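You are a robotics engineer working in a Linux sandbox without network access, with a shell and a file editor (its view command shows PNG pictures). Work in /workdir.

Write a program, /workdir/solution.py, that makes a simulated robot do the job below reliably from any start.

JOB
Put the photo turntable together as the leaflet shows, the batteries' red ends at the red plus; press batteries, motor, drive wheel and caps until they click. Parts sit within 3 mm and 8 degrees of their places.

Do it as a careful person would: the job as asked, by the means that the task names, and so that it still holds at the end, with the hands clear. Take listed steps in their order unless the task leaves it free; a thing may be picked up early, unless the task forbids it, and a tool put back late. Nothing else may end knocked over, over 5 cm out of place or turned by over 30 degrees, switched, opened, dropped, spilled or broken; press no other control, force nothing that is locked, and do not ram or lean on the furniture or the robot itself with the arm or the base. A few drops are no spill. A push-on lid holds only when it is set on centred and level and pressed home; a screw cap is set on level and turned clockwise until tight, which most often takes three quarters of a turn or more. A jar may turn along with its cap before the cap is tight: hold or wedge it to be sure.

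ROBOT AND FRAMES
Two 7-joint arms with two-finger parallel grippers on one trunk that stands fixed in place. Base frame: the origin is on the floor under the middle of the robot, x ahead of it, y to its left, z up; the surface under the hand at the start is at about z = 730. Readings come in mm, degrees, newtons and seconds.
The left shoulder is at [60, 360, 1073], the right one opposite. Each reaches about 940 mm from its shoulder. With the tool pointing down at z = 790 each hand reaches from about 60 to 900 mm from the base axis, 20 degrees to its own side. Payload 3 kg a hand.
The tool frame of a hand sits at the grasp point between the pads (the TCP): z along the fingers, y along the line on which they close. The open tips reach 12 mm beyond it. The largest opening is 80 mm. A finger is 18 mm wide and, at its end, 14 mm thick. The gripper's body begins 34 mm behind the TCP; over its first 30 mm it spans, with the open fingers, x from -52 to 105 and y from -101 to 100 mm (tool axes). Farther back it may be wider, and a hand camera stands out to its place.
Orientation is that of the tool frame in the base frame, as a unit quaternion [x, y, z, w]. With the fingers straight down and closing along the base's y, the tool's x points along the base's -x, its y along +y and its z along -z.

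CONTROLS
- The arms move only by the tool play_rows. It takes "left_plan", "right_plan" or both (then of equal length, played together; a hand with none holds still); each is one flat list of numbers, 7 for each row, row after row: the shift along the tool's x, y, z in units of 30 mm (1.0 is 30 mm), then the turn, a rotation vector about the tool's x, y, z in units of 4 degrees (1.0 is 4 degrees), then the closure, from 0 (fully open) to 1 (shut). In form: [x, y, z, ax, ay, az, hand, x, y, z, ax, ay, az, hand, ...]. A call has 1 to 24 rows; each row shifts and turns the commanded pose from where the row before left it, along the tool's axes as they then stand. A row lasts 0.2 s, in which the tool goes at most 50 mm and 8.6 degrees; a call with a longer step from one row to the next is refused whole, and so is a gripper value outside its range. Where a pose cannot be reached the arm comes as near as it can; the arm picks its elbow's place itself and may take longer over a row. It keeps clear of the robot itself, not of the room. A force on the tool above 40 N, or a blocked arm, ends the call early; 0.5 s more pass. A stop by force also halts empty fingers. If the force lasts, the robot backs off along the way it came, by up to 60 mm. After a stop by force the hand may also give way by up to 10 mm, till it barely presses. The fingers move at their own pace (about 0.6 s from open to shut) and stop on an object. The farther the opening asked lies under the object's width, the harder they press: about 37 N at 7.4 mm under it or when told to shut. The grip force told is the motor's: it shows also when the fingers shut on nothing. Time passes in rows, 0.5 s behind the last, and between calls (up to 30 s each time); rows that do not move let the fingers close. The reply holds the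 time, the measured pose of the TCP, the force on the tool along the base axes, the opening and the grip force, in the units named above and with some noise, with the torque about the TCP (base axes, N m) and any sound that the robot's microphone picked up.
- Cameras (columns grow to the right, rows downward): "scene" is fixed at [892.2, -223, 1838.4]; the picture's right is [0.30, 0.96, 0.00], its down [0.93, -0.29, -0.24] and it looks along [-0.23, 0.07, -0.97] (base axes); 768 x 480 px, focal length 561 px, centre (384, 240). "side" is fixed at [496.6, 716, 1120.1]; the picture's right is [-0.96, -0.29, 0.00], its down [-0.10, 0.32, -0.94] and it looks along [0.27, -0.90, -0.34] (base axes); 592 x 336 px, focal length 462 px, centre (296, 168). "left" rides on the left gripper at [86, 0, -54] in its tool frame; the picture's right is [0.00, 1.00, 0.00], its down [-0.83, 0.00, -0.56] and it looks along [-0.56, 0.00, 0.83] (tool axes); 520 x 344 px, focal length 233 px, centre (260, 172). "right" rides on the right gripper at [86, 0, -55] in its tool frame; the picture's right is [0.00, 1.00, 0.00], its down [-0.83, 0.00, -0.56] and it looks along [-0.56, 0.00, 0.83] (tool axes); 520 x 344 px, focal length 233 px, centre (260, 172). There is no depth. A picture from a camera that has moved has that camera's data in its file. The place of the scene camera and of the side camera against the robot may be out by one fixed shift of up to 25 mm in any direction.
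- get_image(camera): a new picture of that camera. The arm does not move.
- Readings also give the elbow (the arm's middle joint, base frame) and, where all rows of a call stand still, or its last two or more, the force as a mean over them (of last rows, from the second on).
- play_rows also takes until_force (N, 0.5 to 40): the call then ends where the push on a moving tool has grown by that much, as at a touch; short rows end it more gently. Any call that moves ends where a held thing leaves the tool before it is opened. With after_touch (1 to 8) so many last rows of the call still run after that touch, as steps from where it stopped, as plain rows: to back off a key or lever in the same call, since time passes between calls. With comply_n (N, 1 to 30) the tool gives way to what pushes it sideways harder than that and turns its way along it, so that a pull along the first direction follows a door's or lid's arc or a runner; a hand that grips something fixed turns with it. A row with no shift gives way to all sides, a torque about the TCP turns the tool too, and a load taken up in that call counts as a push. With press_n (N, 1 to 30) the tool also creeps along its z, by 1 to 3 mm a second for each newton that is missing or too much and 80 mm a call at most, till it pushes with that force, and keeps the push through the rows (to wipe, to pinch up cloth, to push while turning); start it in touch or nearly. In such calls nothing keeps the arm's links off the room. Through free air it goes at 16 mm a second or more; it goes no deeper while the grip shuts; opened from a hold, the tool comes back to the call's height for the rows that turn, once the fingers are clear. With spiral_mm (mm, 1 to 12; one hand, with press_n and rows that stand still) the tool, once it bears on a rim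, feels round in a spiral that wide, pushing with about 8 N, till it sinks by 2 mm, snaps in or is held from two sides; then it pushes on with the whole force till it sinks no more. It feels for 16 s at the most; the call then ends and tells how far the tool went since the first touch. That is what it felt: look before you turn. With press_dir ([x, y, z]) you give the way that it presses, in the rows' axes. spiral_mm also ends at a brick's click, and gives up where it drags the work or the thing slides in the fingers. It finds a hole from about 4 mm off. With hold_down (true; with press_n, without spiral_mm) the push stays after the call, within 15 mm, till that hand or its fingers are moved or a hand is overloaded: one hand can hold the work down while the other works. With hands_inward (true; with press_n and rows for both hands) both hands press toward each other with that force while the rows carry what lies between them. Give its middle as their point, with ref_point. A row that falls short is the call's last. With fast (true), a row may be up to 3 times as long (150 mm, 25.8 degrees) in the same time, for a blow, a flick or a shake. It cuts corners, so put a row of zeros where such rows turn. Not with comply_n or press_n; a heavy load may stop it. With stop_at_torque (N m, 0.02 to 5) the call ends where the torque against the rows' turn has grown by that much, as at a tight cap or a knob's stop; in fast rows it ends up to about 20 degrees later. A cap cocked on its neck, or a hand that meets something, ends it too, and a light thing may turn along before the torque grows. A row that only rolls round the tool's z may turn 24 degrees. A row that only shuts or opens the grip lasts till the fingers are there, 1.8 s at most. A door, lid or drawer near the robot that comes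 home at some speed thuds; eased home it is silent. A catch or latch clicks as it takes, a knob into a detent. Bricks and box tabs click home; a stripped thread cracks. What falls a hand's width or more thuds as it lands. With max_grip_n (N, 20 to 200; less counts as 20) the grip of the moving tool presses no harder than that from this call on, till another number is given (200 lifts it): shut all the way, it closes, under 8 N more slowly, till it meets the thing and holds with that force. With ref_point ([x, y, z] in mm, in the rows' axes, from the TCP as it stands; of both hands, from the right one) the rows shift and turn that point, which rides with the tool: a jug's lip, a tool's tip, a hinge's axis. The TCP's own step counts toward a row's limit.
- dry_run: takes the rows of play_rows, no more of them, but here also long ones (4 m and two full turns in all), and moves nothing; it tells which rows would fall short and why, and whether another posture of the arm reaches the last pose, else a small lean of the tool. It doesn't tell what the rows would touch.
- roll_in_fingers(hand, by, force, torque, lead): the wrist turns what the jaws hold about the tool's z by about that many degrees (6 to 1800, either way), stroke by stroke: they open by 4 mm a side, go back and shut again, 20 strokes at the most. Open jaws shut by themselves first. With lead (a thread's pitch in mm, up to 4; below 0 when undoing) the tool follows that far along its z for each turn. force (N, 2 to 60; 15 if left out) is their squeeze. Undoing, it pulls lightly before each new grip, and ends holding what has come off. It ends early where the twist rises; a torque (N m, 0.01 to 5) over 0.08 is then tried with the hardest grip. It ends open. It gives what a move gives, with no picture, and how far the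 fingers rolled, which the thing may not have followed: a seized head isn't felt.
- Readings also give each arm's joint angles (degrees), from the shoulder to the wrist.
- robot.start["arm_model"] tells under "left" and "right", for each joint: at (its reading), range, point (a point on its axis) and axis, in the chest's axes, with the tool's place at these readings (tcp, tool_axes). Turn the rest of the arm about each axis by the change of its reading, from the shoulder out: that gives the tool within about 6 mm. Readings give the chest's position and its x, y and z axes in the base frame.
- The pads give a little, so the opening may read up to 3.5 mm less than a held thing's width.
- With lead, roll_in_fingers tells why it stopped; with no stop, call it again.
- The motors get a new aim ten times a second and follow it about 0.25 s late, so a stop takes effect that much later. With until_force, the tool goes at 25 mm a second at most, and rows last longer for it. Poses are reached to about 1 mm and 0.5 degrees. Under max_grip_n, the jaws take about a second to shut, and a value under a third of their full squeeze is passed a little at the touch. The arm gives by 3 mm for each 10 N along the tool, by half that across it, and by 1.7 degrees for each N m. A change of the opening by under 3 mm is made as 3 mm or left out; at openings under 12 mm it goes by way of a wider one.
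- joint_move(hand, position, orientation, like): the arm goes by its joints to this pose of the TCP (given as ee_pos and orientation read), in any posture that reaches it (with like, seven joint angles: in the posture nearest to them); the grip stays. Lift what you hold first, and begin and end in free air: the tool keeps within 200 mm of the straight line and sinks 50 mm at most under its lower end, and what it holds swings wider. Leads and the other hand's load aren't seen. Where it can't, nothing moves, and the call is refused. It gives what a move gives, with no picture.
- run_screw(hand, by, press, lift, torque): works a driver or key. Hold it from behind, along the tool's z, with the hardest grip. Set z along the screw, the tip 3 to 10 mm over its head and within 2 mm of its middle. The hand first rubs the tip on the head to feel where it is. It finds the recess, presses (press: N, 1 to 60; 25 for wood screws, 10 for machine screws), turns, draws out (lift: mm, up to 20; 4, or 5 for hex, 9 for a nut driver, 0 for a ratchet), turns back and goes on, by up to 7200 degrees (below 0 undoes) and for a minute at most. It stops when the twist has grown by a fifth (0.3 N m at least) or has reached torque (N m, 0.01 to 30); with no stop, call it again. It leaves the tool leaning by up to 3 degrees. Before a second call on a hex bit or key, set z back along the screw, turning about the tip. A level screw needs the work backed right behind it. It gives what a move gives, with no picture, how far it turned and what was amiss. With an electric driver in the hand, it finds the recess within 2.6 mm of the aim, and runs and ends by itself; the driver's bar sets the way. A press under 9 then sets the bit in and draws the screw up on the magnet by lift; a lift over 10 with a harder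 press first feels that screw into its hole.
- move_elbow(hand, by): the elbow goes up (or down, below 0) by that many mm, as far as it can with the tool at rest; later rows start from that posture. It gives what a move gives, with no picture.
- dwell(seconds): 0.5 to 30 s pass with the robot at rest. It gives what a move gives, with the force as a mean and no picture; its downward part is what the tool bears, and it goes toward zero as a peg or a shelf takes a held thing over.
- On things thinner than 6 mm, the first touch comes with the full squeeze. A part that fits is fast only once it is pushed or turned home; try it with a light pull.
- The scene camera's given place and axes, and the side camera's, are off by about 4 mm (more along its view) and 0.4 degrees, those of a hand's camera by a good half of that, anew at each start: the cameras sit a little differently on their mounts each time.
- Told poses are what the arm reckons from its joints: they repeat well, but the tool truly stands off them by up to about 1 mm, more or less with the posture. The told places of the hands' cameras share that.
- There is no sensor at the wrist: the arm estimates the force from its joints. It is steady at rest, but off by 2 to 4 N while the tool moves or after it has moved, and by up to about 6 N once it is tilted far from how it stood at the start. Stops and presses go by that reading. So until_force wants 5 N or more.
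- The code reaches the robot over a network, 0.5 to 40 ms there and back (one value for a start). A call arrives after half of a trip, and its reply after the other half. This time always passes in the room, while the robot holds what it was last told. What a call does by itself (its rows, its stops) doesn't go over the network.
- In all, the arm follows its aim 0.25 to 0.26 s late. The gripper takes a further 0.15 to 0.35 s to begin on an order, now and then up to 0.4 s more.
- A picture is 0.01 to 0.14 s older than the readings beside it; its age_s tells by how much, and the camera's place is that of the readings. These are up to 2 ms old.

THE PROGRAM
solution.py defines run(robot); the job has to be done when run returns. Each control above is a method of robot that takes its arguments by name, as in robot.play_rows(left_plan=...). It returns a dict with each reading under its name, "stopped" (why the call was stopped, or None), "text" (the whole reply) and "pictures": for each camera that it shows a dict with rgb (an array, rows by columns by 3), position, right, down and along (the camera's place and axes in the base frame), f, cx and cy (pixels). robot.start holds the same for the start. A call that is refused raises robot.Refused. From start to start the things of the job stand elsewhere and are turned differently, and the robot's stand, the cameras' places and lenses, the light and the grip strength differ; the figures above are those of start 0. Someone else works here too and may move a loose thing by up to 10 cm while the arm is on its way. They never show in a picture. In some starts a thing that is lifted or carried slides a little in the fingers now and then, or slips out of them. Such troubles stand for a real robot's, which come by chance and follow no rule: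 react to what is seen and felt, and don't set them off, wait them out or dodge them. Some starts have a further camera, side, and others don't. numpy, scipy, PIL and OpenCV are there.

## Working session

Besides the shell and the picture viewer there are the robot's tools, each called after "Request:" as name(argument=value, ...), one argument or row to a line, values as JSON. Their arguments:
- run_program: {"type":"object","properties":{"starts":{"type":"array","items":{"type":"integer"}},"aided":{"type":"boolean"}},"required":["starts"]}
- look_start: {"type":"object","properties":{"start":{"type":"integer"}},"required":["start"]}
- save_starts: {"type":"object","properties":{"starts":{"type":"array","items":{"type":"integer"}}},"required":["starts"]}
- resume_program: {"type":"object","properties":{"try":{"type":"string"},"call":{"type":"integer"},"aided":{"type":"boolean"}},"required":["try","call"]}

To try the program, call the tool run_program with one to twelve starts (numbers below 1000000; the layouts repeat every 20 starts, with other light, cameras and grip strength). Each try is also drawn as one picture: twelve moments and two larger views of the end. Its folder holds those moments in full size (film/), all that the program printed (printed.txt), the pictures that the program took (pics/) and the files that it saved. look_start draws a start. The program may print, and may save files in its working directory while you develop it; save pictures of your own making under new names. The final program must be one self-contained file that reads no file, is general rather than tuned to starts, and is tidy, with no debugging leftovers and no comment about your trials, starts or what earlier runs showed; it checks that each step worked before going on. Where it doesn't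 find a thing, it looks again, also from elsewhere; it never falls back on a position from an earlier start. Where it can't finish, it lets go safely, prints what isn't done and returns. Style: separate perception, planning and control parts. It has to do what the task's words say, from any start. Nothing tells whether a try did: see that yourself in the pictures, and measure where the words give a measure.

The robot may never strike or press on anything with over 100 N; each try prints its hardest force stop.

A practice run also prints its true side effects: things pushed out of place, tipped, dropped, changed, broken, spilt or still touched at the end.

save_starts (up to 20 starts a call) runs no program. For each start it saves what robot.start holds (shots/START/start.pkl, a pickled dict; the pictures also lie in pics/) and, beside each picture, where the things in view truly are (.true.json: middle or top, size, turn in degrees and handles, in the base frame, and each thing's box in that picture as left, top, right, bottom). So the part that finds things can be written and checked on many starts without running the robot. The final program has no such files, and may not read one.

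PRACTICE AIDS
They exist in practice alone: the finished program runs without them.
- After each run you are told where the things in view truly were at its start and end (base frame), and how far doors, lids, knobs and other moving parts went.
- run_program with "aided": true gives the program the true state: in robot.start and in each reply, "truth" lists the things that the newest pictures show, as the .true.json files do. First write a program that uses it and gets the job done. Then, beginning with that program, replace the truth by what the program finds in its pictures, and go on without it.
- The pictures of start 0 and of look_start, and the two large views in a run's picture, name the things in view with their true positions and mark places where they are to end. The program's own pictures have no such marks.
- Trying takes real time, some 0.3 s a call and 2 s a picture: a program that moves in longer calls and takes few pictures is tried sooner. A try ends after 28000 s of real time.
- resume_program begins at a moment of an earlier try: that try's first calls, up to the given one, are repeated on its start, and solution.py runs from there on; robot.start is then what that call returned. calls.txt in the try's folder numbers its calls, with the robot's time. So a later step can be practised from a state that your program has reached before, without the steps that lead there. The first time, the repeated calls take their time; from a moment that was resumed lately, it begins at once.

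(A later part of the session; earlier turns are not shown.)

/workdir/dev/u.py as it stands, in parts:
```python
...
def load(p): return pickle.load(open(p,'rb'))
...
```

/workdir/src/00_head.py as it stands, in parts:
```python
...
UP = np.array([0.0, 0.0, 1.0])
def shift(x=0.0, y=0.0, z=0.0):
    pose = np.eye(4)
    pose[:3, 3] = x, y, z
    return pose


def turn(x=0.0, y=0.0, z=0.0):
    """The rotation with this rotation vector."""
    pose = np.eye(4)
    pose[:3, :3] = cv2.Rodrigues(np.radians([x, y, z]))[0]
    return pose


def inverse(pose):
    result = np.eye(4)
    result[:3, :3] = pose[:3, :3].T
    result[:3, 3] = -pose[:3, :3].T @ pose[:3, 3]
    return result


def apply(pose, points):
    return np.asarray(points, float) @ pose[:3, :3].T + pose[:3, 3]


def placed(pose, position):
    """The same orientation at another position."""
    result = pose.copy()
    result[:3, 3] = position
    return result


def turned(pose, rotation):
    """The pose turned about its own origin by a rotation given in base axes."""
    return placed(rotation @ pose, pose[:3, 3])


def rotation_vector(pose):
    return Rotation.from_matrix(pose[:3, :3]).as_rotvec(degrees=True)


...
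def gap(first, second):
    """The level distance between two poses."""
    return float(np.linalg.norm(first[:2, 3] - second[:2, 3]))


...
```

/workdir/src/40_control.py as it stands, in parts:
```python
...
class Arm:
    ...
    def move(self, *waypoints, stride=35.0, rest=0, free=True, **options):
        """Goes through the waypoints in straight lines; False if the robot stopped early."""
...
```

View /workdir/pics/m.png

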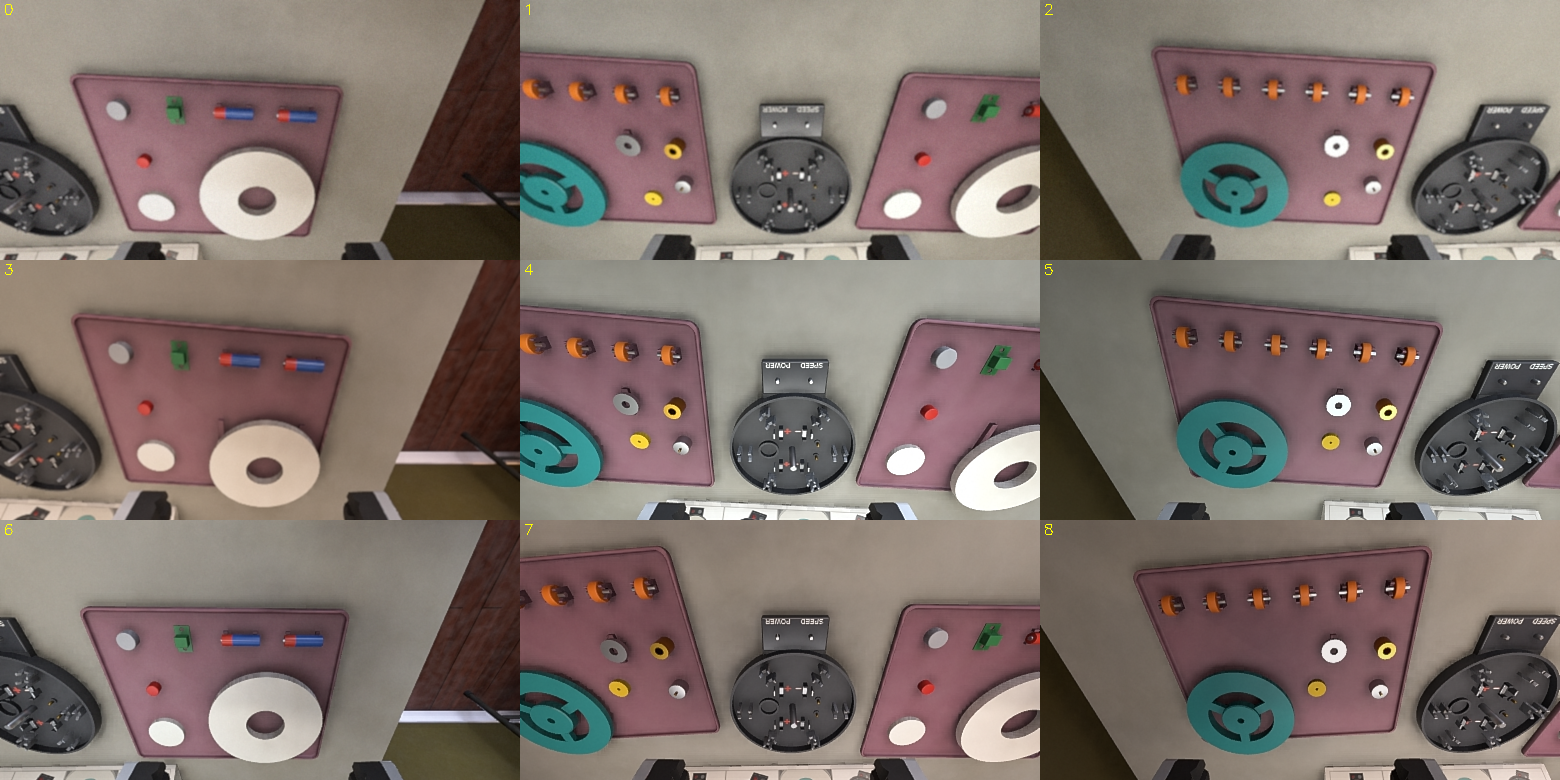

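```bash
cd /workdir && cat > src/10_kit.py <<'E'
# ----------------------------------------------------------------------------
# The kit: shapes of the parts and their places on the turntable's base
# ----------------------------------------------------------------------------

EDGE_SPACING = 2.5
SKIN = 0.15


def spread(low, high, spacing=EDGE_SPACING):
    count = max(1, round((high - low) / spacing))
    return low + (high - low) * (np.arange(count) + 0.5) / count


def slab_span(start, way, low, high):
    """The part of each ray that lies between two planes."""
    way = np.where(np.abs(way) < 1e-9, 1e-9, way)
    first, second = (low + SKIN - start) / way, (high - SKIN - start) / way
    return np.minimum(first, second), np.maximum(first, second)


def round_span(start, way, radius):
    """The part of each ray that lies within a radius of the z axis."""
    square = np.maximum((way[:, :2] ** 2).sum(1), 1e-9)
    middle = -(start[:, :2] * way[:, :2]).sum(1) / square
    half = np.sqrt(np.maximum(middle ** 2 - ((start[:, :2] ** 2).sum(1) - radius ** 2) / square, 0.0))
    return middle - half, middle + half


class Tube:
    """A cylinder, perhaps bored, about the z axis of its frame.

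    `edges` names those that show in a picture: t(op), b(ottom) and s(ides).
    """

    def __init__(self, radius, z, bore=0.0, frame=None, colour=None, edges="tbs"):
        self.radius, self.z, self.bore, self.colour, self.edges = radius, z, bore, colour, edges
        self.frame = np.eye(4) if frame is None else frame

    def creases(self):
        for name, height in zip("bt", self.z):
            for radius in (self.radius, self.bore):
                if name in self.edges and radius > 0:
                    angles = spread(0, 2 * np.pi, min(0.7, max(0.07, EDGE_SPACING / radius)))
                    cos, sin = np.cos(angles), np.sin(angles)
                    yield np.c_[radius * cos, radius * sin, 0 * cos + height], np.c_[-sin, cos, 0 * cos]

    def outlines(self, eye):
        distance = math.hypot(eye[0], eye[1])
        if "s" in self.edges and distance > self.radius:
            heights = spread(*self.z)
            for sign in (-1, 1):
                angle = math.atan2(eye[1], eye[0]) + sign * math.acos(self.radius / distance)
                foot = self.radius * np.array([math.cos(angle), math.sin(angle), 0.0])
                yield foot + np.outer(heights, UP), np.tile(UP, (len(heights), 1))

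    def core(self):
        angles = np.linspace(0, 2 * np.pi, 8, endpoint=False)
        radius = (self.radius + self.bore) / 2
        return np.array([[radius * math.cos(a), radius * math.sin(a), np.interp(t, (0, 1), self.z)]
                         for a in angles for t in (0.35, 0.8)])

    def hides(self, start, way):
        near, far = slab_span(start[:, 2], way[:, 2], *self.z)
        enter, leave = round_span(start, way, self.radius - SKIN)
        near, far = np.maximum(np.maximum(near, enter), 0.0), np.minimum(np.minimum(far, leave), 1.0)
        if not self.bore:
            return near < far
        enter, leave = round_span(start, way, self.bore + SKIN)
        return (near < far) & ~((enter <= near) & (far <= leave))


class Block:
    """A box along the axes of its frame; `edges` as for a tube."""

    def __init__(self, x, y, z, frame=None, colour=None, edges="tbs"):
        self.bounds, self.colour, self.edges = np.sort([x, y, z], axis=1).astype(float), colour, edges
        self.frame = np.eye(4) if frame is None else frame

    def creases(self):
        for along in range(3):
            steps = spread(*self.bounds[along], 1.4 * EDGE_SPACING)
            first, second = [axis for axis in range(3) if axis != along]
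            for i, j in ((0, 0), (0, 1), (1, 0), (1, 1)):
                if ("s" if along == 2 else "bt"[j]) in self.edges and np.ptp(self.bounds[along]) > 2.5:
                    points = np.zeros((len(steps), 3))
                    points[:, along], points[:, first] = steps, self.bounds[first, i]
                    points[:, second] = self.bounds[second, j]
                    yield points, np.tile(np.eye(3)[along], (len(steps), 1))

    def outlines(self, eye):
        return ()

    def core(self):
        shares = np.array([[a, b, c] for a in (0.3, 0.7) for b in (0.3, 0.7) for c in (0.3, 0.7)])
        return self.bounds[:, 0] + shares * np.ptp(self.bounds, axis=1)

    def hides(self, start, way):
        near, far = slab_span(start, way, self.bounds[:, 0], self.bounds[:, 1])
        return np.maximum(near.max(1), 0.0) < np.minimum(far.min(1), 1.0)


class Shape:
    """A rigid thing made of tubes and blocks."""

    def __init__(self, *solids):
        self.solids = [(solid, inverse(solid.frame)) for solid in solids]
        self.creases = [(apply(solid.frame, points), tangents @ solid.frame[:3, :3].T)
                        for solid in solids for points, tangents in solid.creases()]

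    def edges(self, eye):
        """Points on the edges that an eye at this place sees, and the edges' directions."""
        found = self.creases + [(apply(solid.frame, points), tangents @ solid.frame[:3, :3].T)
                                for solid, back in self.solids
                                for points, tangents in solid.outlines(apply(back, eye))]
        points, tangents = (np.vstack(column) for column in zip(*found))
        seen = ~self.hides(eye, points)
        return points[seen], tangents[seen]

    def colours(self, eye):
        """For each coloured solid, its colour and points that show it to this eye."""
        for solid, _ in self.solids:
            if solid.colour:
                points = apply(solid.frame, solid.core())
                yield solid.colour, points[~self.hides(eye, points, but=solid.colour)]

    def hides(self, eye, points, but=""):
        hidden = np.zeros(len(points), bool)
        for solid, back in self.solids:
            if solid.colour != but:
                start = apply(back, points)
                hidden |= solid.hides(start, apply(back, eye) - start)
        return hidden


def finger_shape(opening):
    """The two fingers in the tool frame, a little oversize."""
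    inner = opening / 2
    return Shape(*[Block((-10.5, 10.5), (side * inner, side * (inner + thickness)), z, edges="")
                   for side in (-1, 1) for thickness, z in ((16, (-9, 13.5)), (28, (-45, -9)))])


ALONG_X = turn(y=90)
BASE_RIM = (Tube(94, (0, 23.8), bore=90.2, edges="tb"), Tube(90.2, (0, 12), colour="dark", edges="t"))


def base_shape():
    """The base: origin under the spindle, x away from the panel."""
    solids = [*BASE_RIM, Tube(5, (12, 55), edges="bs"), Tube(3.8, (55, 58), edges="t"),
              Tube(15.5, (12, 17.8), bore=12.35, frame=shift(y=-36), edges="tb"),
              Block((-134.8, -92.5), (-41.6, 41.6), (0, 11.8))]
    for side in (-1, 1):
        solids += [Tube(4.4, (12, 14.9), frame=shift(13 * side, 38), edges="tb"),
                   Tube(1.95, (14.9, 21.5), frame=shift(13 * side, 38), edges="s"),
                   Tube(2.8, (11.8, 20.5), frame=shift(-112, 21 * side), edges="s"),
                   Block((-5, 5), (-1.2, 1.2), (11, 12.2), frame=shift(32 * side, -7.9), edges="t"),
                   Block((-1.2, 1.2), (-5, 5), (11, 12.2), frame=shift(32 * side, -7.9), edges="t")]
        for end in (-1, 1):
            clip = shift(32 * side, 17 * end)
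            solids += [Block((-7.7, 7.7), (-2.9, 2.9), (12, 15.5), frame=clip, edges="tb"),
                       Block((7.7, 10.5), (-2.9, 2.9), (12, 23.3), frame=clip),
                       Block((-7.7, -10.5), (-2.9, 2.9), (12, 23.3), frame=clip),
                       Block((-4, 4), (26 * end, 28 * end), (12, 25.6), frame=shift(32 * side))]
    for angle in range(30, 360, 60):
        for radius in (63, 79):
            fork = turn(z=angle) @ shift(radius)
            solids += [Block((-2, 2), (-7, 7), (12, 26.4), frame=fork, edges="bs"),
                       Block((-2, 2), (4, 7), (26.4, 34.9), frame=fork, edges="t"),
                       Block((-2, 2), (-4, -7), (26.4, 34.9), frame=fork, edges="t")]
    return Shape(*solids)


@dataclass(eq=False)
class Kind:
    """A kind of part. Its frame has z up when it is assembled; the fingers close along its y."""
    name: str
    shape: Shape
    colour: str
    radius: float                 # of its footprint
    period: float = 0.0           # the turn about z that leaves it the same; 0 if round
    lying: bool = False           # a cylinder about x, which may roll
    rest: float = 0.0             # height of its origin over the surface it lies on
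    width: float = 0.0            # between the fingers
    grip: tuple = (0.0, 0.0, 0.0)  # the point between the finger tips
    outline: Shape = None         # a round stand-in that is quicker to search for


BASE = Kind("base", base_shape(), "dark", 94, period=360, outline=Shape(*BASE_RIM))
BATTERY = Kind("battery", Shape(Tube(7, (-24.8, 9.8), frame=ALONG_X, colour="blue"),
                                Tube(7, (9.8, 23.3), frame=ALONG_X, colour="red", edges="ts")),
               "blue", 26, period=360, lying=True, rest=7.2, width=14, grip=(0, 0, -3.5))
MOTOR = Kind("motor", Shape(Tube(11.9, (0, 17.7), colour="steel"), Tube(1.9, (17.7, 25), edges="sb")),
             "steel", 12, width=24, grip=(0, 0, 7.5))
BOARD = Kind("circuit board", Shape(Block((-10, 10), (-18, 18), (0, 1.8), colour="green"),
                                    Block((-7.8, 7.8), (-6.8, 6.8), (1.8, 13.6), colour="green", edges="ts"),
                                    Tube(2.5, (1.3, 1.8), frame=shift(y=13), edges="t"),
                                    Tube(2.5, (1.3, 1.8), frame=shift(y=-13), edges="t")),
             "green", 21, period=180, width=14, grip=(0, 0, 8))
DRIVE_WHEEL = Kind("drive wheel", Shape(Tube(13.2, (0, 8), bore=2.0, colour="yellow")),
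                   "yellow", 13.2, width=26.4, grip=(0, 0, 1.5))
ROLLER = Kind("roller", Shape(Tube(10.8, (-4.8, 4.8), frame=ALONG_X, colour="orange"),
                              Tube(2.5, (-13, 13), frame=ALONG_X)),
              "orange", 14, period=180, lying=True, rest=11.4, width=22, grip=(0, 0, -6))
BUSH = Kind("brass bush", Shape(Tube(11, (0, 21.8), bore=5.3, colour="brass")),
            "brass", 11, width=22, grip=(0, 0, 13))
BEARING = Kind("thrust bearing", Shape(Tube(16, (0, 6), bore=5.3, colour="steel")),
               "steel", 16, width=32, grip=(0, 0, 1))
RED_CAP = Kind("red cap", Shape(Tube(8.9, (0, 12), colour="red")), "red", 9, width=18, grip=(0, 0, 3))
GREY_CAP = Kind("grey cap", Shape(Tube(11.9, (0, 12.4), colour="pale")), "pale", 12, width=24, grip=(0, 0, 3))
CARRIER_DISCS = (Tube(82, (8, 15.8), bore=50.2, colour="teal"), Tube(29, (8, 19.5), edges="bs", colour="teal"),
                 Tube(28.1, (19.5, 20.9), bore=5.2, edges="t", colour="teal"))
CARRIER = Kind("carrier wheel",
               Shape(*CARRIER_DISCS, *[Block((28, 51), (-7.1, 7.1), (8, 15.7), frame=turn(z=angle), colour="teal")
                                       for angle in (0, 120, 240)]),
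               "teal", 82, period=120, width=58, grip=(3, 0, 10), outline=Shape(*CARRIER_DISCS))
RING = Kind("platter ring", Shape(Tube(88, (0, 14), bore=30, colour="pale")),
            "pale", 88, width=58, grip=(0, 59, 6))
CENTRE_CAP = Kind("centre cap", Shape(Tube(29, (0, 8.9), colour="pale")), "pale", 29, width=58, grip=(0, 0, 3.5))
PARTS = (BATTERY, MOTOR, BOARD, DRIVE_WHEEL, ROLLER, BUSH, BEARING, RED_CAP, GREY_CAP, CARRIER, RING, CENTRE_CAP)


E
cat > src/20_perception.py <<'E'
# ----------------------------------------------------------------------------
# Perception
# ----------------------------------------------------------------------------

# Hue range, saturation range and brightness range (as a share of the table's) of each colour.
COLOURS = {
    "red": ((-18, 13), (0.52, 1.0), (0.12, 9)), "orange": ((10, 36), (0.55, 1.0), (0.15, 9)),
    "brass": ((12, 62), (0.3, 1.0), (0.08, 9)), "yellow": ((36, 68), (0.35, 1.0), (0.2, 9)),
    "green": ((85, 162), (0.2, 1.0), (0.08, 9)), "teal": ((162, 200), (0.3, 1.0), (0.08, 9)),
    "blue": ((205, 250), (0.35, 1.0), (0.1, 9)), "pink": ((-55, -3), (0.17, 0.58), (0.15, 9)),
    "pale": ((0, 359.9), (0.0, 0.17), (0.4, 9)), "steel": ((0, 359.9), (0.0, 0.26), (0.2, 9)),
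    "dark": ((0, 359.9), (0.0, 0.3), (0.0, 0.8)),
}
EDGE_NOISE = 0.6


def camera_pose(picture):
    pose = shift(*picture["position"])
    axes = np.column_stack([picture["right"], picture["down"], picture["along"]])
    pose[:3, :3] = Rotation.from_matrix(axes).as_matrix()
    return pose


def table_colour(picture):
    """The colour of the bare table in a picture of the whole work place."""
    pixels = picture["rgb"][:picture["rgb"].shape[0] * 2 // 3].reshape(-1, 3).astype(float)
    high, low = pixels.max(1), pixels.min(1)
    plain = (high - low < 0.26 * high) & (pixels[:, 1] >= pixels[:, 2]) & (high > np.median(high)) & (high < 250)
    return np.median(pixels[plain] if plain.any() else pixels, axis=0)


@dataclass
class Camera:
    """What has been learnt about a camera: its colour cast and how it really sits on its mount."""
    white: np.ndarray = field(default_factory=lambda: np.array([170.0, 162.0, 149.0]))
    error: np.ndarray = field(default_factory=lambda: np.eye(4))


class View:
    """A picture, with the camera's place and the things known to block its sight."""

    def __init__(self, picture, camera, tool, opening):
        self.camera, self.tool, self.told = camera, tool, camera_pose(picture)
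        self.focal, self.centre = picture["f"], np.array([picture["cx"], picture["cy"]])
        self.size = np.array(picture["rgb"].shape[1::-1])
        self.blockers = [(finger_shape(opening), tool)]
        self.rgb = cv2.GaussianBlur(picture["rgb"].astype(np.float32), (0, 0), 0.5)
        self.tones = 255.0 * (self.rgb / 255.0) ** 0.7
        self.hsv = cv2.cvtColor(self.rgb / camera.white.astype(np.float32), cv2.COLOR_RGB2HSV)
        self.masks = {}
        self.grain, self.directions = self.edge_directions()

    @property
    def pose(self):
        return self.told @ self.camera.error

    @property
    def eye(self):
        return self.pose[:3, 3]

    def edge_directions(self):
        """The picture's grain, and per pixel the doubled angle of its edge as a vector of length up to 1."""
        across, down = (cv2.Sobel(self.tones, cv2.CV_32F, *axis, scale=0.125) for axis in ((1, 0), (0, 1)))
        xx, yy, xy = (cv2.GaussianBlur(m.sum(2), (0, 0), 0.8) for m in (across ** 2, down ** 2, across * down))
        grain = math.sqrt(np.percentile(xx + yy, 35))
        return grain, np.dstack([xx - yy, 2 * xy]) / (xx + yy + (2.5 + 1.5 * grain) ** 2)[..., None]

    def mask(self, colour):
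        if colour not in self.masks:
            (first, last), saturation, value = COLOURS[colour]
            self.masks[colour] = (((self.hsv[..., 0] - first) % 360 <= last - first)
                                  & (self.hsv[..., 1] >= saturation[0]) & (self.hsv[..., 1] <= saturation[1])
                                  & (self.hsv[..., 2] >= value[0]) & (self.hsv[..., 2] <= value[1]))
        return self.masks[colour]

    def project(self, points):
        local = apply(inverse(self.pose), points)
        return self.centre + self.focal * local[..., :2] / np.maximum(local[..., 2:], 1.0)

    def inside(self, pixels, margin=3):
        return ((pixels >= margin) & (pixels < self.size - margin)).all(-1)

    def sample(self, image, pixels):
        columns, rows = np.moveaxis(np.clip(pixels, 0, self.size - 1).astype(int), -1, 0)
        return image[rows, columns]

    def sees(self, points, blockers=()):
        seen = self.inside(self.project(points))
        for shape, pose in (*self.blockers, *blockers):
            back = inverse(pose)
            seen &= ~shape.hides(apply(back, self.eye), apply(back, points))
        return seen

    def edges(self, shape, pose, blockers=()):
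        """The shape's edge points and directions that show in this picture, in the shape's frame."""
        points, tangents = shape.edges(apply(inverse(pose), self.eye))
        rays = apply(pose, points) - self.eye
        across = np.linalg.norm(np.cross(rays, tangents @ pose[:3, :3].T), axis=1) > 0.25 * np.linalg.norm(rays, axis=1)
        seen = across & self.sees(apply(pose, points), blockers)
        return points[seen], tangents[seen]

    def normals(self, points, tangents):
        step = self.project(points + 0.1 * tangents) - self.project(points)
        return np.c_[step[:, 1], -step[:, 0]] / (np.linalg.norm(step, axis=1, keepdims=True) + 1e-9)

    def nearest_edges(self, pixels, normals, reach):
        """For each pixel, how far along its normal the picture's edge lies, and how far to trust that."""
        offsets = np.arange(-reach - 1.0, reach + 1.01, 0.5)
        profile = 0.0
        for aside in (-1, 0, 1):
            spots = pixels + aside * normals[:, ::-1] * (-1, 1) - 0.5
            grid = (spots[:, None] + offsets[:, None] * normals[:, None]).astype(np.float32)
            profile = profile + cv2.remap(self.tones, grid, None, cv2.INTER_LINEAR,
                                          borderMode=cv2.BORDER_REPLICATE) / 3
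        slope = np.linalg.norm(profile[:, 2:] - profile[:, :-2], axis=2)
        before, here, after, offsets = slope[:, :-2], slope[:, 1:-1], slope[:, 2:], offsets[2:-2]
        merit = ((here >= before) & (here > after)) * np.sqrt(here) * np.exp(-(offsets / reach) ** 2)
        best = np.arange(len(pixels)), merit.argmax(1)
        bend = np.minimum(before[best] - 2 * here[best] + after[best], -1e-6)
        found = (merit[best] > 0) & (here[best] > 2.0 + self.grain)
        offset = offsets[best[1]] + 0.25 * (before[best] - after[best]) / bend
        return np.where(found, offset, 0.0), found * np.minimum(here[best] / 25.0, 1.0)

    def measure(self, points, tangents, reach):
        """Edge misfits in pixels, their weights, and their rates of change as the points move."""
        pixels, normals = self.project(points), self.normals(points, tangents)
        offsets, weights = self.nearest_edges(pixels, normals, reach)
        depth = apply(inverse(self.pose), points)[:, 2:]
        rates = np.c_[self.focal * normals, -((pixels - self.centre) * normals).sum(1)] / depth
        return -offsets, weights, rates @ self.pose[:3, :3].T


def robust_step(rates, misfits, weights, spreads, offsets, scale):
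    """The change of the unknowns that best removes the misfits, keeping each near its prior."""
    prior = 1.0 / np.asarray(spreads, float) ** 2
    step = np.zeros(len(prior))
    for _ in range(6):
        trust = weights / (1.0 + ((misfits + rates @ step) / scale) ** 2) / EDGE_NOISE ** 2
        step = -np.linalg.solve((rates.T * trust) @ rates + np.diag(prior),
                                rates.T @ (trust * misfits) + prior * offsets)
    return step


def motion_rates(points, rates, frame):
    """How misfits change as the points shift along and turn about the axes of a frame."""
    return np.c_[rates @ frame[:3, :3], np.radians(np.cross(points - frame[:3, 3], rates)) @ frame[:3, :3]]


def fit(shape, pose, views, spreads, axes=None, blockers=(), reaches=(5, 3, 2, 1.5)):
    """Moves a shape onto its edges in the views.

    `spreads` tell how far it may be off along and about the `axes` (by default the base frame's).
    """
    axes = np.eye(4) if axes is None else axes
    moved = np.zeros(6)
    for index, reach in enumerate(reaches):
        if index % 2 == 0:
            edges = [(view, *view.edges(shape, pose, blockers)) for view in views]
        frame, rows = placed(axes, pose[:3, 3]), []
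        for view, points, tangents in edges:
            if len(points):
                points = apply(pose, points)
                misfits, weights, rates = view.measure(points, tangents @ pose[:3, :3].T, reach)
                rows.append((motion_rates(points, rates, frame), misfits, weights))
        if not rows:
            break
        step = robust_step(*map(np.concatenate, zip(*rows)), spreads, moved, 0.3 * reach)
        moved += step
        pose = frame @ shift(*step[:3]) @ turn(*step[3:]) @ inverse(frame) @ pose
    return pose


def calibrate(camera, shape, pose, views, spreads):
    """Finds how the camera sits on the hand from views of one thing; returns that thing's pose."""
    count = len(views)
    spreads = np.r_[spreads, [3.0] * 3, [0.3] * 3, [0.04] * 3 * count]
    moved = np.zeros(len(spreads))
    for reach in (7, 6, 4, 3, 2, 1.5, 1.5):
        rows = []
        for index, view in enumerate(views):
            own = slice(12 + 3 * index, 15 + 3 * index)
            points, tangents = view.edges(shape, pose)
            if len(points):
                points = apply(pose, points) + moved[own]
                misfits, weights, rates = view.measure(points, tangents @ pose[:3, :3].T, reach)
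                block = np.zeros((len(points), len(spreads)))
                block[:, :6] = motion_rates(points, rates, shift(*pose[:3, 3]))
                block[:, 6:12], block[:, own] = -motion_rates(points, rates, view.pose), rates
                rows.append((block, misfits, weights))
        step = robust_step(*map(np.concatenate, zip(*rows)), spreads, moved, 0.3 * reach)
        moved += step
        pose = shift(*step[:3]) @ turned(pose, turn(*step[3:6]))
        camera.error = camera.error @ shift(*step[6:9]) @ turn(*step[9:12])
    return pose


def likeness(shape, pose, view, blockers=()):
    """From 0 to 1, how well the picture shows the shape at this pose: edges and colours together."""
    points, tangents = view.edges(shape, pose, blockers)
    if len(points) < 8:
        return 0.0
    points, tangents = apply(pose, points), tangents @ pose[:3, :3].T
    misfits, weights, _ = view.measure(points, tangents, 2.5)
    normals = view.normals(points, tangents)
    aligned = (view.sample(view.directions, view.project(points)) * doubled(normals)).sum(1)
    edges = np.mean((weights > 0) * np.exp(-(misfits / 1.2) ** 2) * np.clip(2 * aligned, 0, 1))
    shares = []
    for colour, probes in shape.colours(apply(inverse(pose), view.eye)):
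        probes = apply(pose, probes)
        probes = probes[view.sees(probes, blockers)]
        shares += list(view.sample(view.mask(colour), view.project(probes)))
    return float(edges * (np.mean(shares) if shares else 1.0))


def doubled(normals):
    return np.c_[normals[:, 0] ** 2 - normals[:, 1] ** 2, 2 * normals[:, 0] * normals[:, 1]]


def sweep(shape, pose, view, shifts, blockers=()):
    """A rough likeness of the shape for each of these shifts of its pose."""
    eye = apply(inverse(pose), view.eye)
    points, tangents = view.edges(shape, pose, blockers)
    if len(points) < 8:
        return np.zeros(len(shifts))
    keep = np.linspace(0, len(points) - 1, min(len(points), 150)).astype(int)
    points, tangents = apply(pose, points[keep]), tangents[keep] @ pose[:3, :3].T
    pixels = view.project(points + shifts[:, None])
    aligned = (view.sample(view.directions, pixels) * doubled(view.normals(points, tangents))).sum(2)
    shares = [view.sample(view.mask(colour), view.project(apply(pose, probes) + shifts[:, None]))
              for colour, probes in shape.colours(eye)]
    shares = np.hstack(shares) if shares else np.zeros((len(shifts), 0))
    return (aligned * view.inside(pixels)).mean(1) * (shares.mean(1) if shares.size else 1.0)


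def level_grid(half, step):
    ticks = np.arange(-half, half + 1e-6, step)
    return np.array([[x, y, 0.0] for x in ticks for y in ticks])


def pixel_size(view, pose):
    return (apply(inverse(view.pose), pose[:3, 3])[2]) / view.focal


def track(kind, pose, view, span, spin=0.0, blockers=()):
    """The pose within `span` mm and `spin` degrees of the given one at which a thing shows best."""
    step = max(1.5 * pixel_size(view, pose), span / 14.0)
    shifts = level_grid(span, step) if span else np.zeros((1, 3))
    turn_step = min(15.0, math.degrees(2 * step / kind.radius))
    count = round(spin / turn_step) if kind.period else 0
    best = (-1.0, pose)
    for angle in np.arange(-count, count + 1) * turn_step:
        trial = turned(pose, turn(z=angle))
        scores = sweep(kind.shape, trial, view, shifts, blockers)
        if scores.max() > best[0]:
            best = (scores.max(), shift(*shifts[scores.argmax()]) @ trial)
    return best[1]


@dataclass(eq=False)
class Sighting:
    kind: Kind
    pose: np.ndarray
    likeness: float


def search(kind, view, centres, attitude, blockers=()):
    """Sightings of a kind of thing, in one attitude but at any turn, among places on a level grid."""
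    shape = kind.outline or kind.shape
    probe = next(points for colour, points in shape.colours(np.array([0.0, 0.0, 500.0])) if len(points))
    for offset in (apply(attitude, probe)[::5] if shape is not kind.shape or not kind.period else [attitude[:3, 3]]):
        pixels = view.project(centres + offset)
        near_colour = cv2.dilate(view.mask(kind.colour).astype(np.uint8), np.ones((3, 3)))
        centres = centres[view.inside(pixels) & (view.sample(near_colour, pixels) > 0)]
    angles = np.arange(0, kind.period, 15.0) if kind.period and not kind.outline else [0.0]
    tiles = np.floor(centres[:, :2] / 60.0).astype(int) @ (1000, 1)
    peaks = []
    for tile in np.unique(tiles):
        spots = centres[tiles == tile]
        middle = spots.mean(0)
        for angle in angles:
            pose = shift(*middle) @ turn(z=angle) @ attitude
            scores = sweep(shape, pose, view, spots - middle, blockers)
            for index in np.argsort(-scores)[:12]:
                if scores[index] > 0.2:
                    peaks.append((scores[index], shift(*spots[index] - middle) @ pose))
    sightings, tried = [], []
    for _, pose in sorted(peaks, key=lambda peak: -peak[0]):
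        if len(tried) < 10 and all(gap(pose, other) > 0.8 * kind.radius for other in tried):
            tried.append(pose)
            if kind.outline:
                pose = fit(shape, pose, [view], (5, 5, 4, 0.01, 0.01, 0.01), blockers=blockers)
                pose = track(kind, pose, view, 0.0, kind.period / 2, blockers)
            spreads = (5, 5, 3, 0.01, 0.01, 10 if kind.period else 0.01)
            pose = fit(kind.shape, pose, [view], spreads, blockers=blockers, reaches=(3, 2, 1.5))
            sightings.append(Sighting(kind, pose, likeness(kind.shape, pose, view, blockers)))
    return sightings


E
cat > dev/t_survey.py <<'E'
import sys,time,pickle; sys.path.insert(0,'/workdir/dev')
src=''.join(open(f'/workdir/src/{f}').read() for f in ('00_head.py','10_kit.py','20_perception.py'))
exec(src)
def mkview(e,cam): return View(e['pic'],cam,e['pose'],e['opening'])
if __name__=='__main__':
  for s in sys.argv[1:]:
    L=pickle.load(open(f'/workdir/runs/007_start{s}/log.pkl','rb'))
    cams={'left':Camera(table_colour(L[0]['pic'])),'right':Camera(table_colour(L[2]['pic']))}
    print('== start',s,cams['left'].white,cams['right'].white)
    for e in L[:3]:
        v=mkview(e,cams[e['hand']]); t0=time.time()
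        g=np.array([[x,y,735.] for x in np.arange(580,920,2.5) for y in np.arange(v.eye[1]-330,v.eye[1]+330,2.5)])
        out=[]
        for k in (BASE,)+PARTS:
            S=search(k,v,g,shift(z=k.rest-(5 if k is BASE else 0)))
            out.append(k.name[:9]+':'+' '.join(f'{x.likeness:.2f}@{x.pose[0,3]:.0f},{x.pose[1,3]:.0f}' for x in sorted(S,key=lambda x:-x.likeness)[:6] if x.likeness>.3)) if any(x.likeness>.3 for x in S) else 0
        print(e['tag'],f'{time.time()-t0:.1f}s grain {v.grain:.1f}',' | '.join(out))
        if e['tag']=='surveyM': b=max(search(BASE,v,g,shift(z=-5)),key=lambda x:x.likeness).pose
    V=[mkview(e,cams['right']) for e in L if e['tag'] in('cal','near')]; t0=time.time()
    b[2,3]=730
    b=calibrate(cams['right'],BASE.shape,b,V,(10,10,3,.1,.1,5))
    print('cal',f'{time.time()-t0:.1f}s',b[:3,3].round(2),rotation_vector(b).round(2),cams['right'].error[:3,3].round(2),rotation_vector(cams['right'].error).round(2))
    for v in V:
        p=fit(BASE.shape,b,[v],(3,3,3,.3,.3,2)); print('  ',(p[:3,3]-b[:3,3]).round(2),rotation_vector(p@inverse(b)).round(2),round(likeness(BASE.shape,p,v),2),end='')
    print()
E
python3 dev/t_survey.py 1 4 13
```

```text
== start 1 [159. 150. 139.] [165. 160. 147.]
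surveyL 4.0s grain 1.9 battery:0.58@690,117 0.56@694,197 | motor:0.55@684,-27 0.38@759,-181 0.37@827,-149 0.34@833,128 | circuit b:0.64@687,42 | thrust be:0.33@691,-29 0.33@833,132 0.33@763,-178 | red cap:0.87@762,-18 0.39@691,180 | grey cap:0.84@685,-29 0.39@829,-150 0.33@842,-36 0.31@861,-7 | platter r:0.88@824,146 | centre ca:0.86@848,-19
surveyR 3.8s grain 1.9 base:0.49@818,-204 | motor:0.80@805,-368 0.40@756,-236 0.38@738,-434 0.35@687,-190 0.34@735,-426 0.33@825,-544 | drive whe:0.81@835,-428 | roller:0.52@669,-356 0.51@663,-460 0.50@666,-408 0.48@657,-563 0.35@655,-614 | brass bus:0.31@824,-430 | thrust be:0.75@738,-429 0.50@820,-238 0.36@816,-271 0.35@695,-178 0.33@753,-233 0.32@807,-371 | grey cap:0.76@805,-368 0.44@815,-243 0.42@738,-434 0.41@736,-425 0.38@761,-233 0.34@689,-183 | carrier w:0.63@813,-580 | platter r:0.37@813,-209 | centre ca:0.39@701,-229 0.38@756,-210 0.35@885,-201
surveyM 3.6s grain 1.9 base:0.54@817,-204 | motor:0.72@805,-368 0.51@683,-28 0.46@746,-161 0.46@754,-169 0.43@757,-240 0.36@907,-430 | circuit b:0.67@688,44 | drive whe:0.78@834,-425 0.42@747,-369 0.30@828,-420 | roller:0.38@663,-459 0.37@660,-517 0.33@667,-354 0.32@665,-404 | brass bus:0.74@740,-364 | thrust be:0.68@737,-430 0.51@819,-240 0.48@758,-164 0.36@759,-244 0.33@689,-26 0.31@904,-428 | red cap:0.83@761,-13 | grey cap:0.84@685,-25 0.69@805,-368 0.51@814,-240 0.46@714,-233 0.34@838,-6 0.34@708,-174 | centre ca:0.88@847,-20 0.39@828,-228 0.39@702,-224 0.35@751,-209 0.34@772,-254 0.31@913,-445
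cal 0.9s [ 817.05 -205.41  729.08] [ 0.08 -0.18  0.09] [ 0.08  0.21 -3.  ] [-0.24 -0.19 -0.02]
   [-0.24 -0.05  0.39] [-0.07 -0.05 -0.03] 0.63   [ 0.09 -0.23  0.73] [-0.04 -0.01 -0.07] 0.69   [-0.    0.09 -0.23] [0.03 0.04 0.18] 0.67   [-0.21  0.05 -0.05] [-0.01  0.13 -0.07] 0.68   [-0.09  0.18  0.21] [-0.03 -0.01 -0.17] 0.66   [-0.09  0.1  -0.66] [ 0.02  0.08 -0.02] 0.67   [ 0.16 -0.24 -0.4 ] [-0.02  0.14 -0.02] 0.51
== start 4 [146. 129. 114.] [164. 163. 154.]
surveyL 3.8s grain 1.2 battery:0.77@673,124 0.39@682,204 | motor:0.59@664,-19 0.42@745,-171 0.40@879,-172 0.31@862,-148 0.30@656,240 | circuit b:0.67@670,50 | thrust be:0.40@920,326 0.40@669,-20 0.38@743,-177 | red cap:0.88@741,-12 0.41@670,106 | grey cap:0.91@665,-21 0.43@814,-140 0.36@747,-176 0.33@819,-31 0.32@864,-153 0.31@837,-3 | platter r:0.89@847,157 | centre ca:0.87@829,-17
surveyR 6.6s grain 1.1 base:0.62@811,-201 | motor:0.86@806,-366 0.40@905,-262 0.39@838,-183 0.39@734,-423 0.37@793,-618 0.33@681,-188 | drive whe:0.87@799,-433 | roller:0.59@659,-455 0.56@654,-508 0.55@668,-350 0.54@663,-403 0.48@650,-560 0.47@646,-612 | brass bus:0.38@739,-362 0.38@789,-436 | thrust be:0.77@735,-427 0.53@817,-231 0.37@751,-152 0.33@749,-227 0.33@683,-221 0.33@701,-174 | grey cap:0.73@807,-366 0.53@811,-237 0.42@735,-422 0.41@736,-431 0.40@817,-361 0.34@684,-177 | carrier w:0.73@806,-580 | centre ca:0.37@750,-202 0.36@785,-255 0.32@699,-220 0.31@913,-275
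surveyM 3.8s grain 1.2 base:0.62@810,-201 | motor:0.85@806,-371 0.59@670,-21 0.44@800,-124 0.43@754,-237 0.41@701,-232 0.40@726,-425 | circuit b:0.73@676,50 | drive whe:0.81@799,-435 0.42@749,-372 | roller:0.49@654,-511 0.44@663,-405 0.44@667,-352 0.44@658,-458 | brass bus:0.91@739,-364 0.36@734,-359 0.33@654,-510 | thrust be:0.75@734,-431 0.57@916,-27 0.49@817,-238 0.41@754,-160 0.40@800,-372 0.39@675,-19 | red cap:0.95@748,-9 | grey cap:0.91@670,-20 0.68@807,-371 0.63@811,-237 0.44@681,-232 0.44@704,-232 0.39@734,-424 | platter r:0.43@806,-202 | centre ca:0.93@835,-18 0.38@694,-220 0.37@747,-208 0.37@917,-435 0.36@828,-234 0.36@767,-152
cal 0.9s [ 807.43 -199.59  731.27] [-0.01 -0.09  0.12] [ 0.81 -1.46 -0.7 ] [ 0.15  0.14 -0.18]
   [-0.07  0.15  0.1 ] [-0.04  0.03  0.03] 0.71   [ 0.03 -0.11 -0.06] [-0.03 -0.01 -0.01] 0.76   [-0.09 -0.16 -0.32] [ 0.04 -0.01  0.05] 0.75   [ 0.05  0.12 -0.08] [-0.04 -0.03 -0.01] 0.76   [ 0.04 -0.05 -0.01] [-0.02 -0.06 -0.05] 0.75   [ 0.09 -0.31  0.17] [ 0.01 -0.01 -0.03] 0.74   [-0.05  0.36  0.33] [-0.04 -0.04  0.  ] 0.76
== start 13 [154. 149. 140.] [150. 137. 125.]
surveyL 3.6s grain 1.3 battery:0.71@699,125 0.38@703,205 | motor:0.58@698,-21 0.41@872,-155 0.33@821,-144 0.33@751,-177 0.30@674,241 | circuit b:0.71@698,51 | thrust be:0.39@748,-181 0.38@838,165 0.36@704,-22 0.31@682,240 | red cap:0.95@776,-8 0.45@769,-2 0.30@699,188 | grey cap:0.87@700,-22 0.34@821,-145 0.32@874,6 0.32@857,-23 | platter r:0.96@833,158 | centre ca:0.93@864,-8 0.32@785,-153 0.30@842,-144
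surveyR 6.4s grain 1.1 base:0.61@805,-200 | motor:0.85@775,-364 0.44@748,-228 0.42@835,-534 0.38@716,-439 0.38@713,-430 0.37@814,-264 | drive whe:0.91@774,-455 0.42@717,-363 | roller:0.58@636,-369 0.53@640,-422 0.53@655,-631 0.51@643,-474 0.49@647,-527 0.42@651,-579 | brass bus:0.61@708,-370 0.37@766,-455 0.30@655,-632 | thrust be:0.82@714,-435 0.49@811,-229 0.40@777,-367 0.36@848,-162 0.30@742,-226 0.30@695,-171 | grey cap:0.73@776,-364 0.51@805,-236 0.44@784,-358 0.42@713,-431 0.39@717,-439 0.37@835,-533 | carrier w:0.72@823,-571 | platter r:0.36@801,-204 | centre ca:0.37@695,-214 0.35@744,-204
surveyM 6.3s grain 1.2 base:0.63@804,-200 | motor:0.87@775,-369 0.62@696,-20 0.47@745,-236 0.38@736,-155 0.37@697,-231 0.35@839,-191 | circuit b:0.73@697,50 | drive whe:0.88@775,-458 0.38@715,-383 | roller:0.57@643,-478 0.49@640,-427 0.43@636,-373 | brass bus:0.92@708,-373 0.34@765,-447 | thrust be:0.82@714,-439 0.51@812,-237 0.48@701,-19 0.43@747,-159 0.39@778,-367 0.37@811,-278 | red cap:0.92@773,-4 | grey cap:0.93@697,-18 0.69@806,-236 0.68@776,-370 0.41@715,-433 0.38@784,-376 0.37@699,-232 | platter r:0.42@800,-201 | centre ca:0.94@862,-6 0.41@821,-233 0.40@688,-219 0.36@742,-206 0.35@690,-180
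cal 0.9s [ 806.12 -199.46  729.59] [-0.08 -0.1   0.12] [0.05 0.81 2.53] [ 0.03  0.14 -0.11]
   [-0.22 -0.02  0.33] [0.01 0.05 0.02] 0.74   [-0.02 -0.06  0.14] [ 0.01  0.03 -0.  ] 0.76   [-0.01  0.06  0.08] [0.07 0.02 0.06] 0.75   [ 0.03  0.11 -0.02] [-0.05  0.06 -0.04] 0.77   [ 0.07 -0.02 -0.08] [ 0.01 -0.07 -0.04] 0.76   [-0.08  0.21 -0.14] [ 0.02  0.01 -0.  ] 0.75   [-0.01 -0.27 -0.06] [-0.08  0.02 -0.03] 0.72
```

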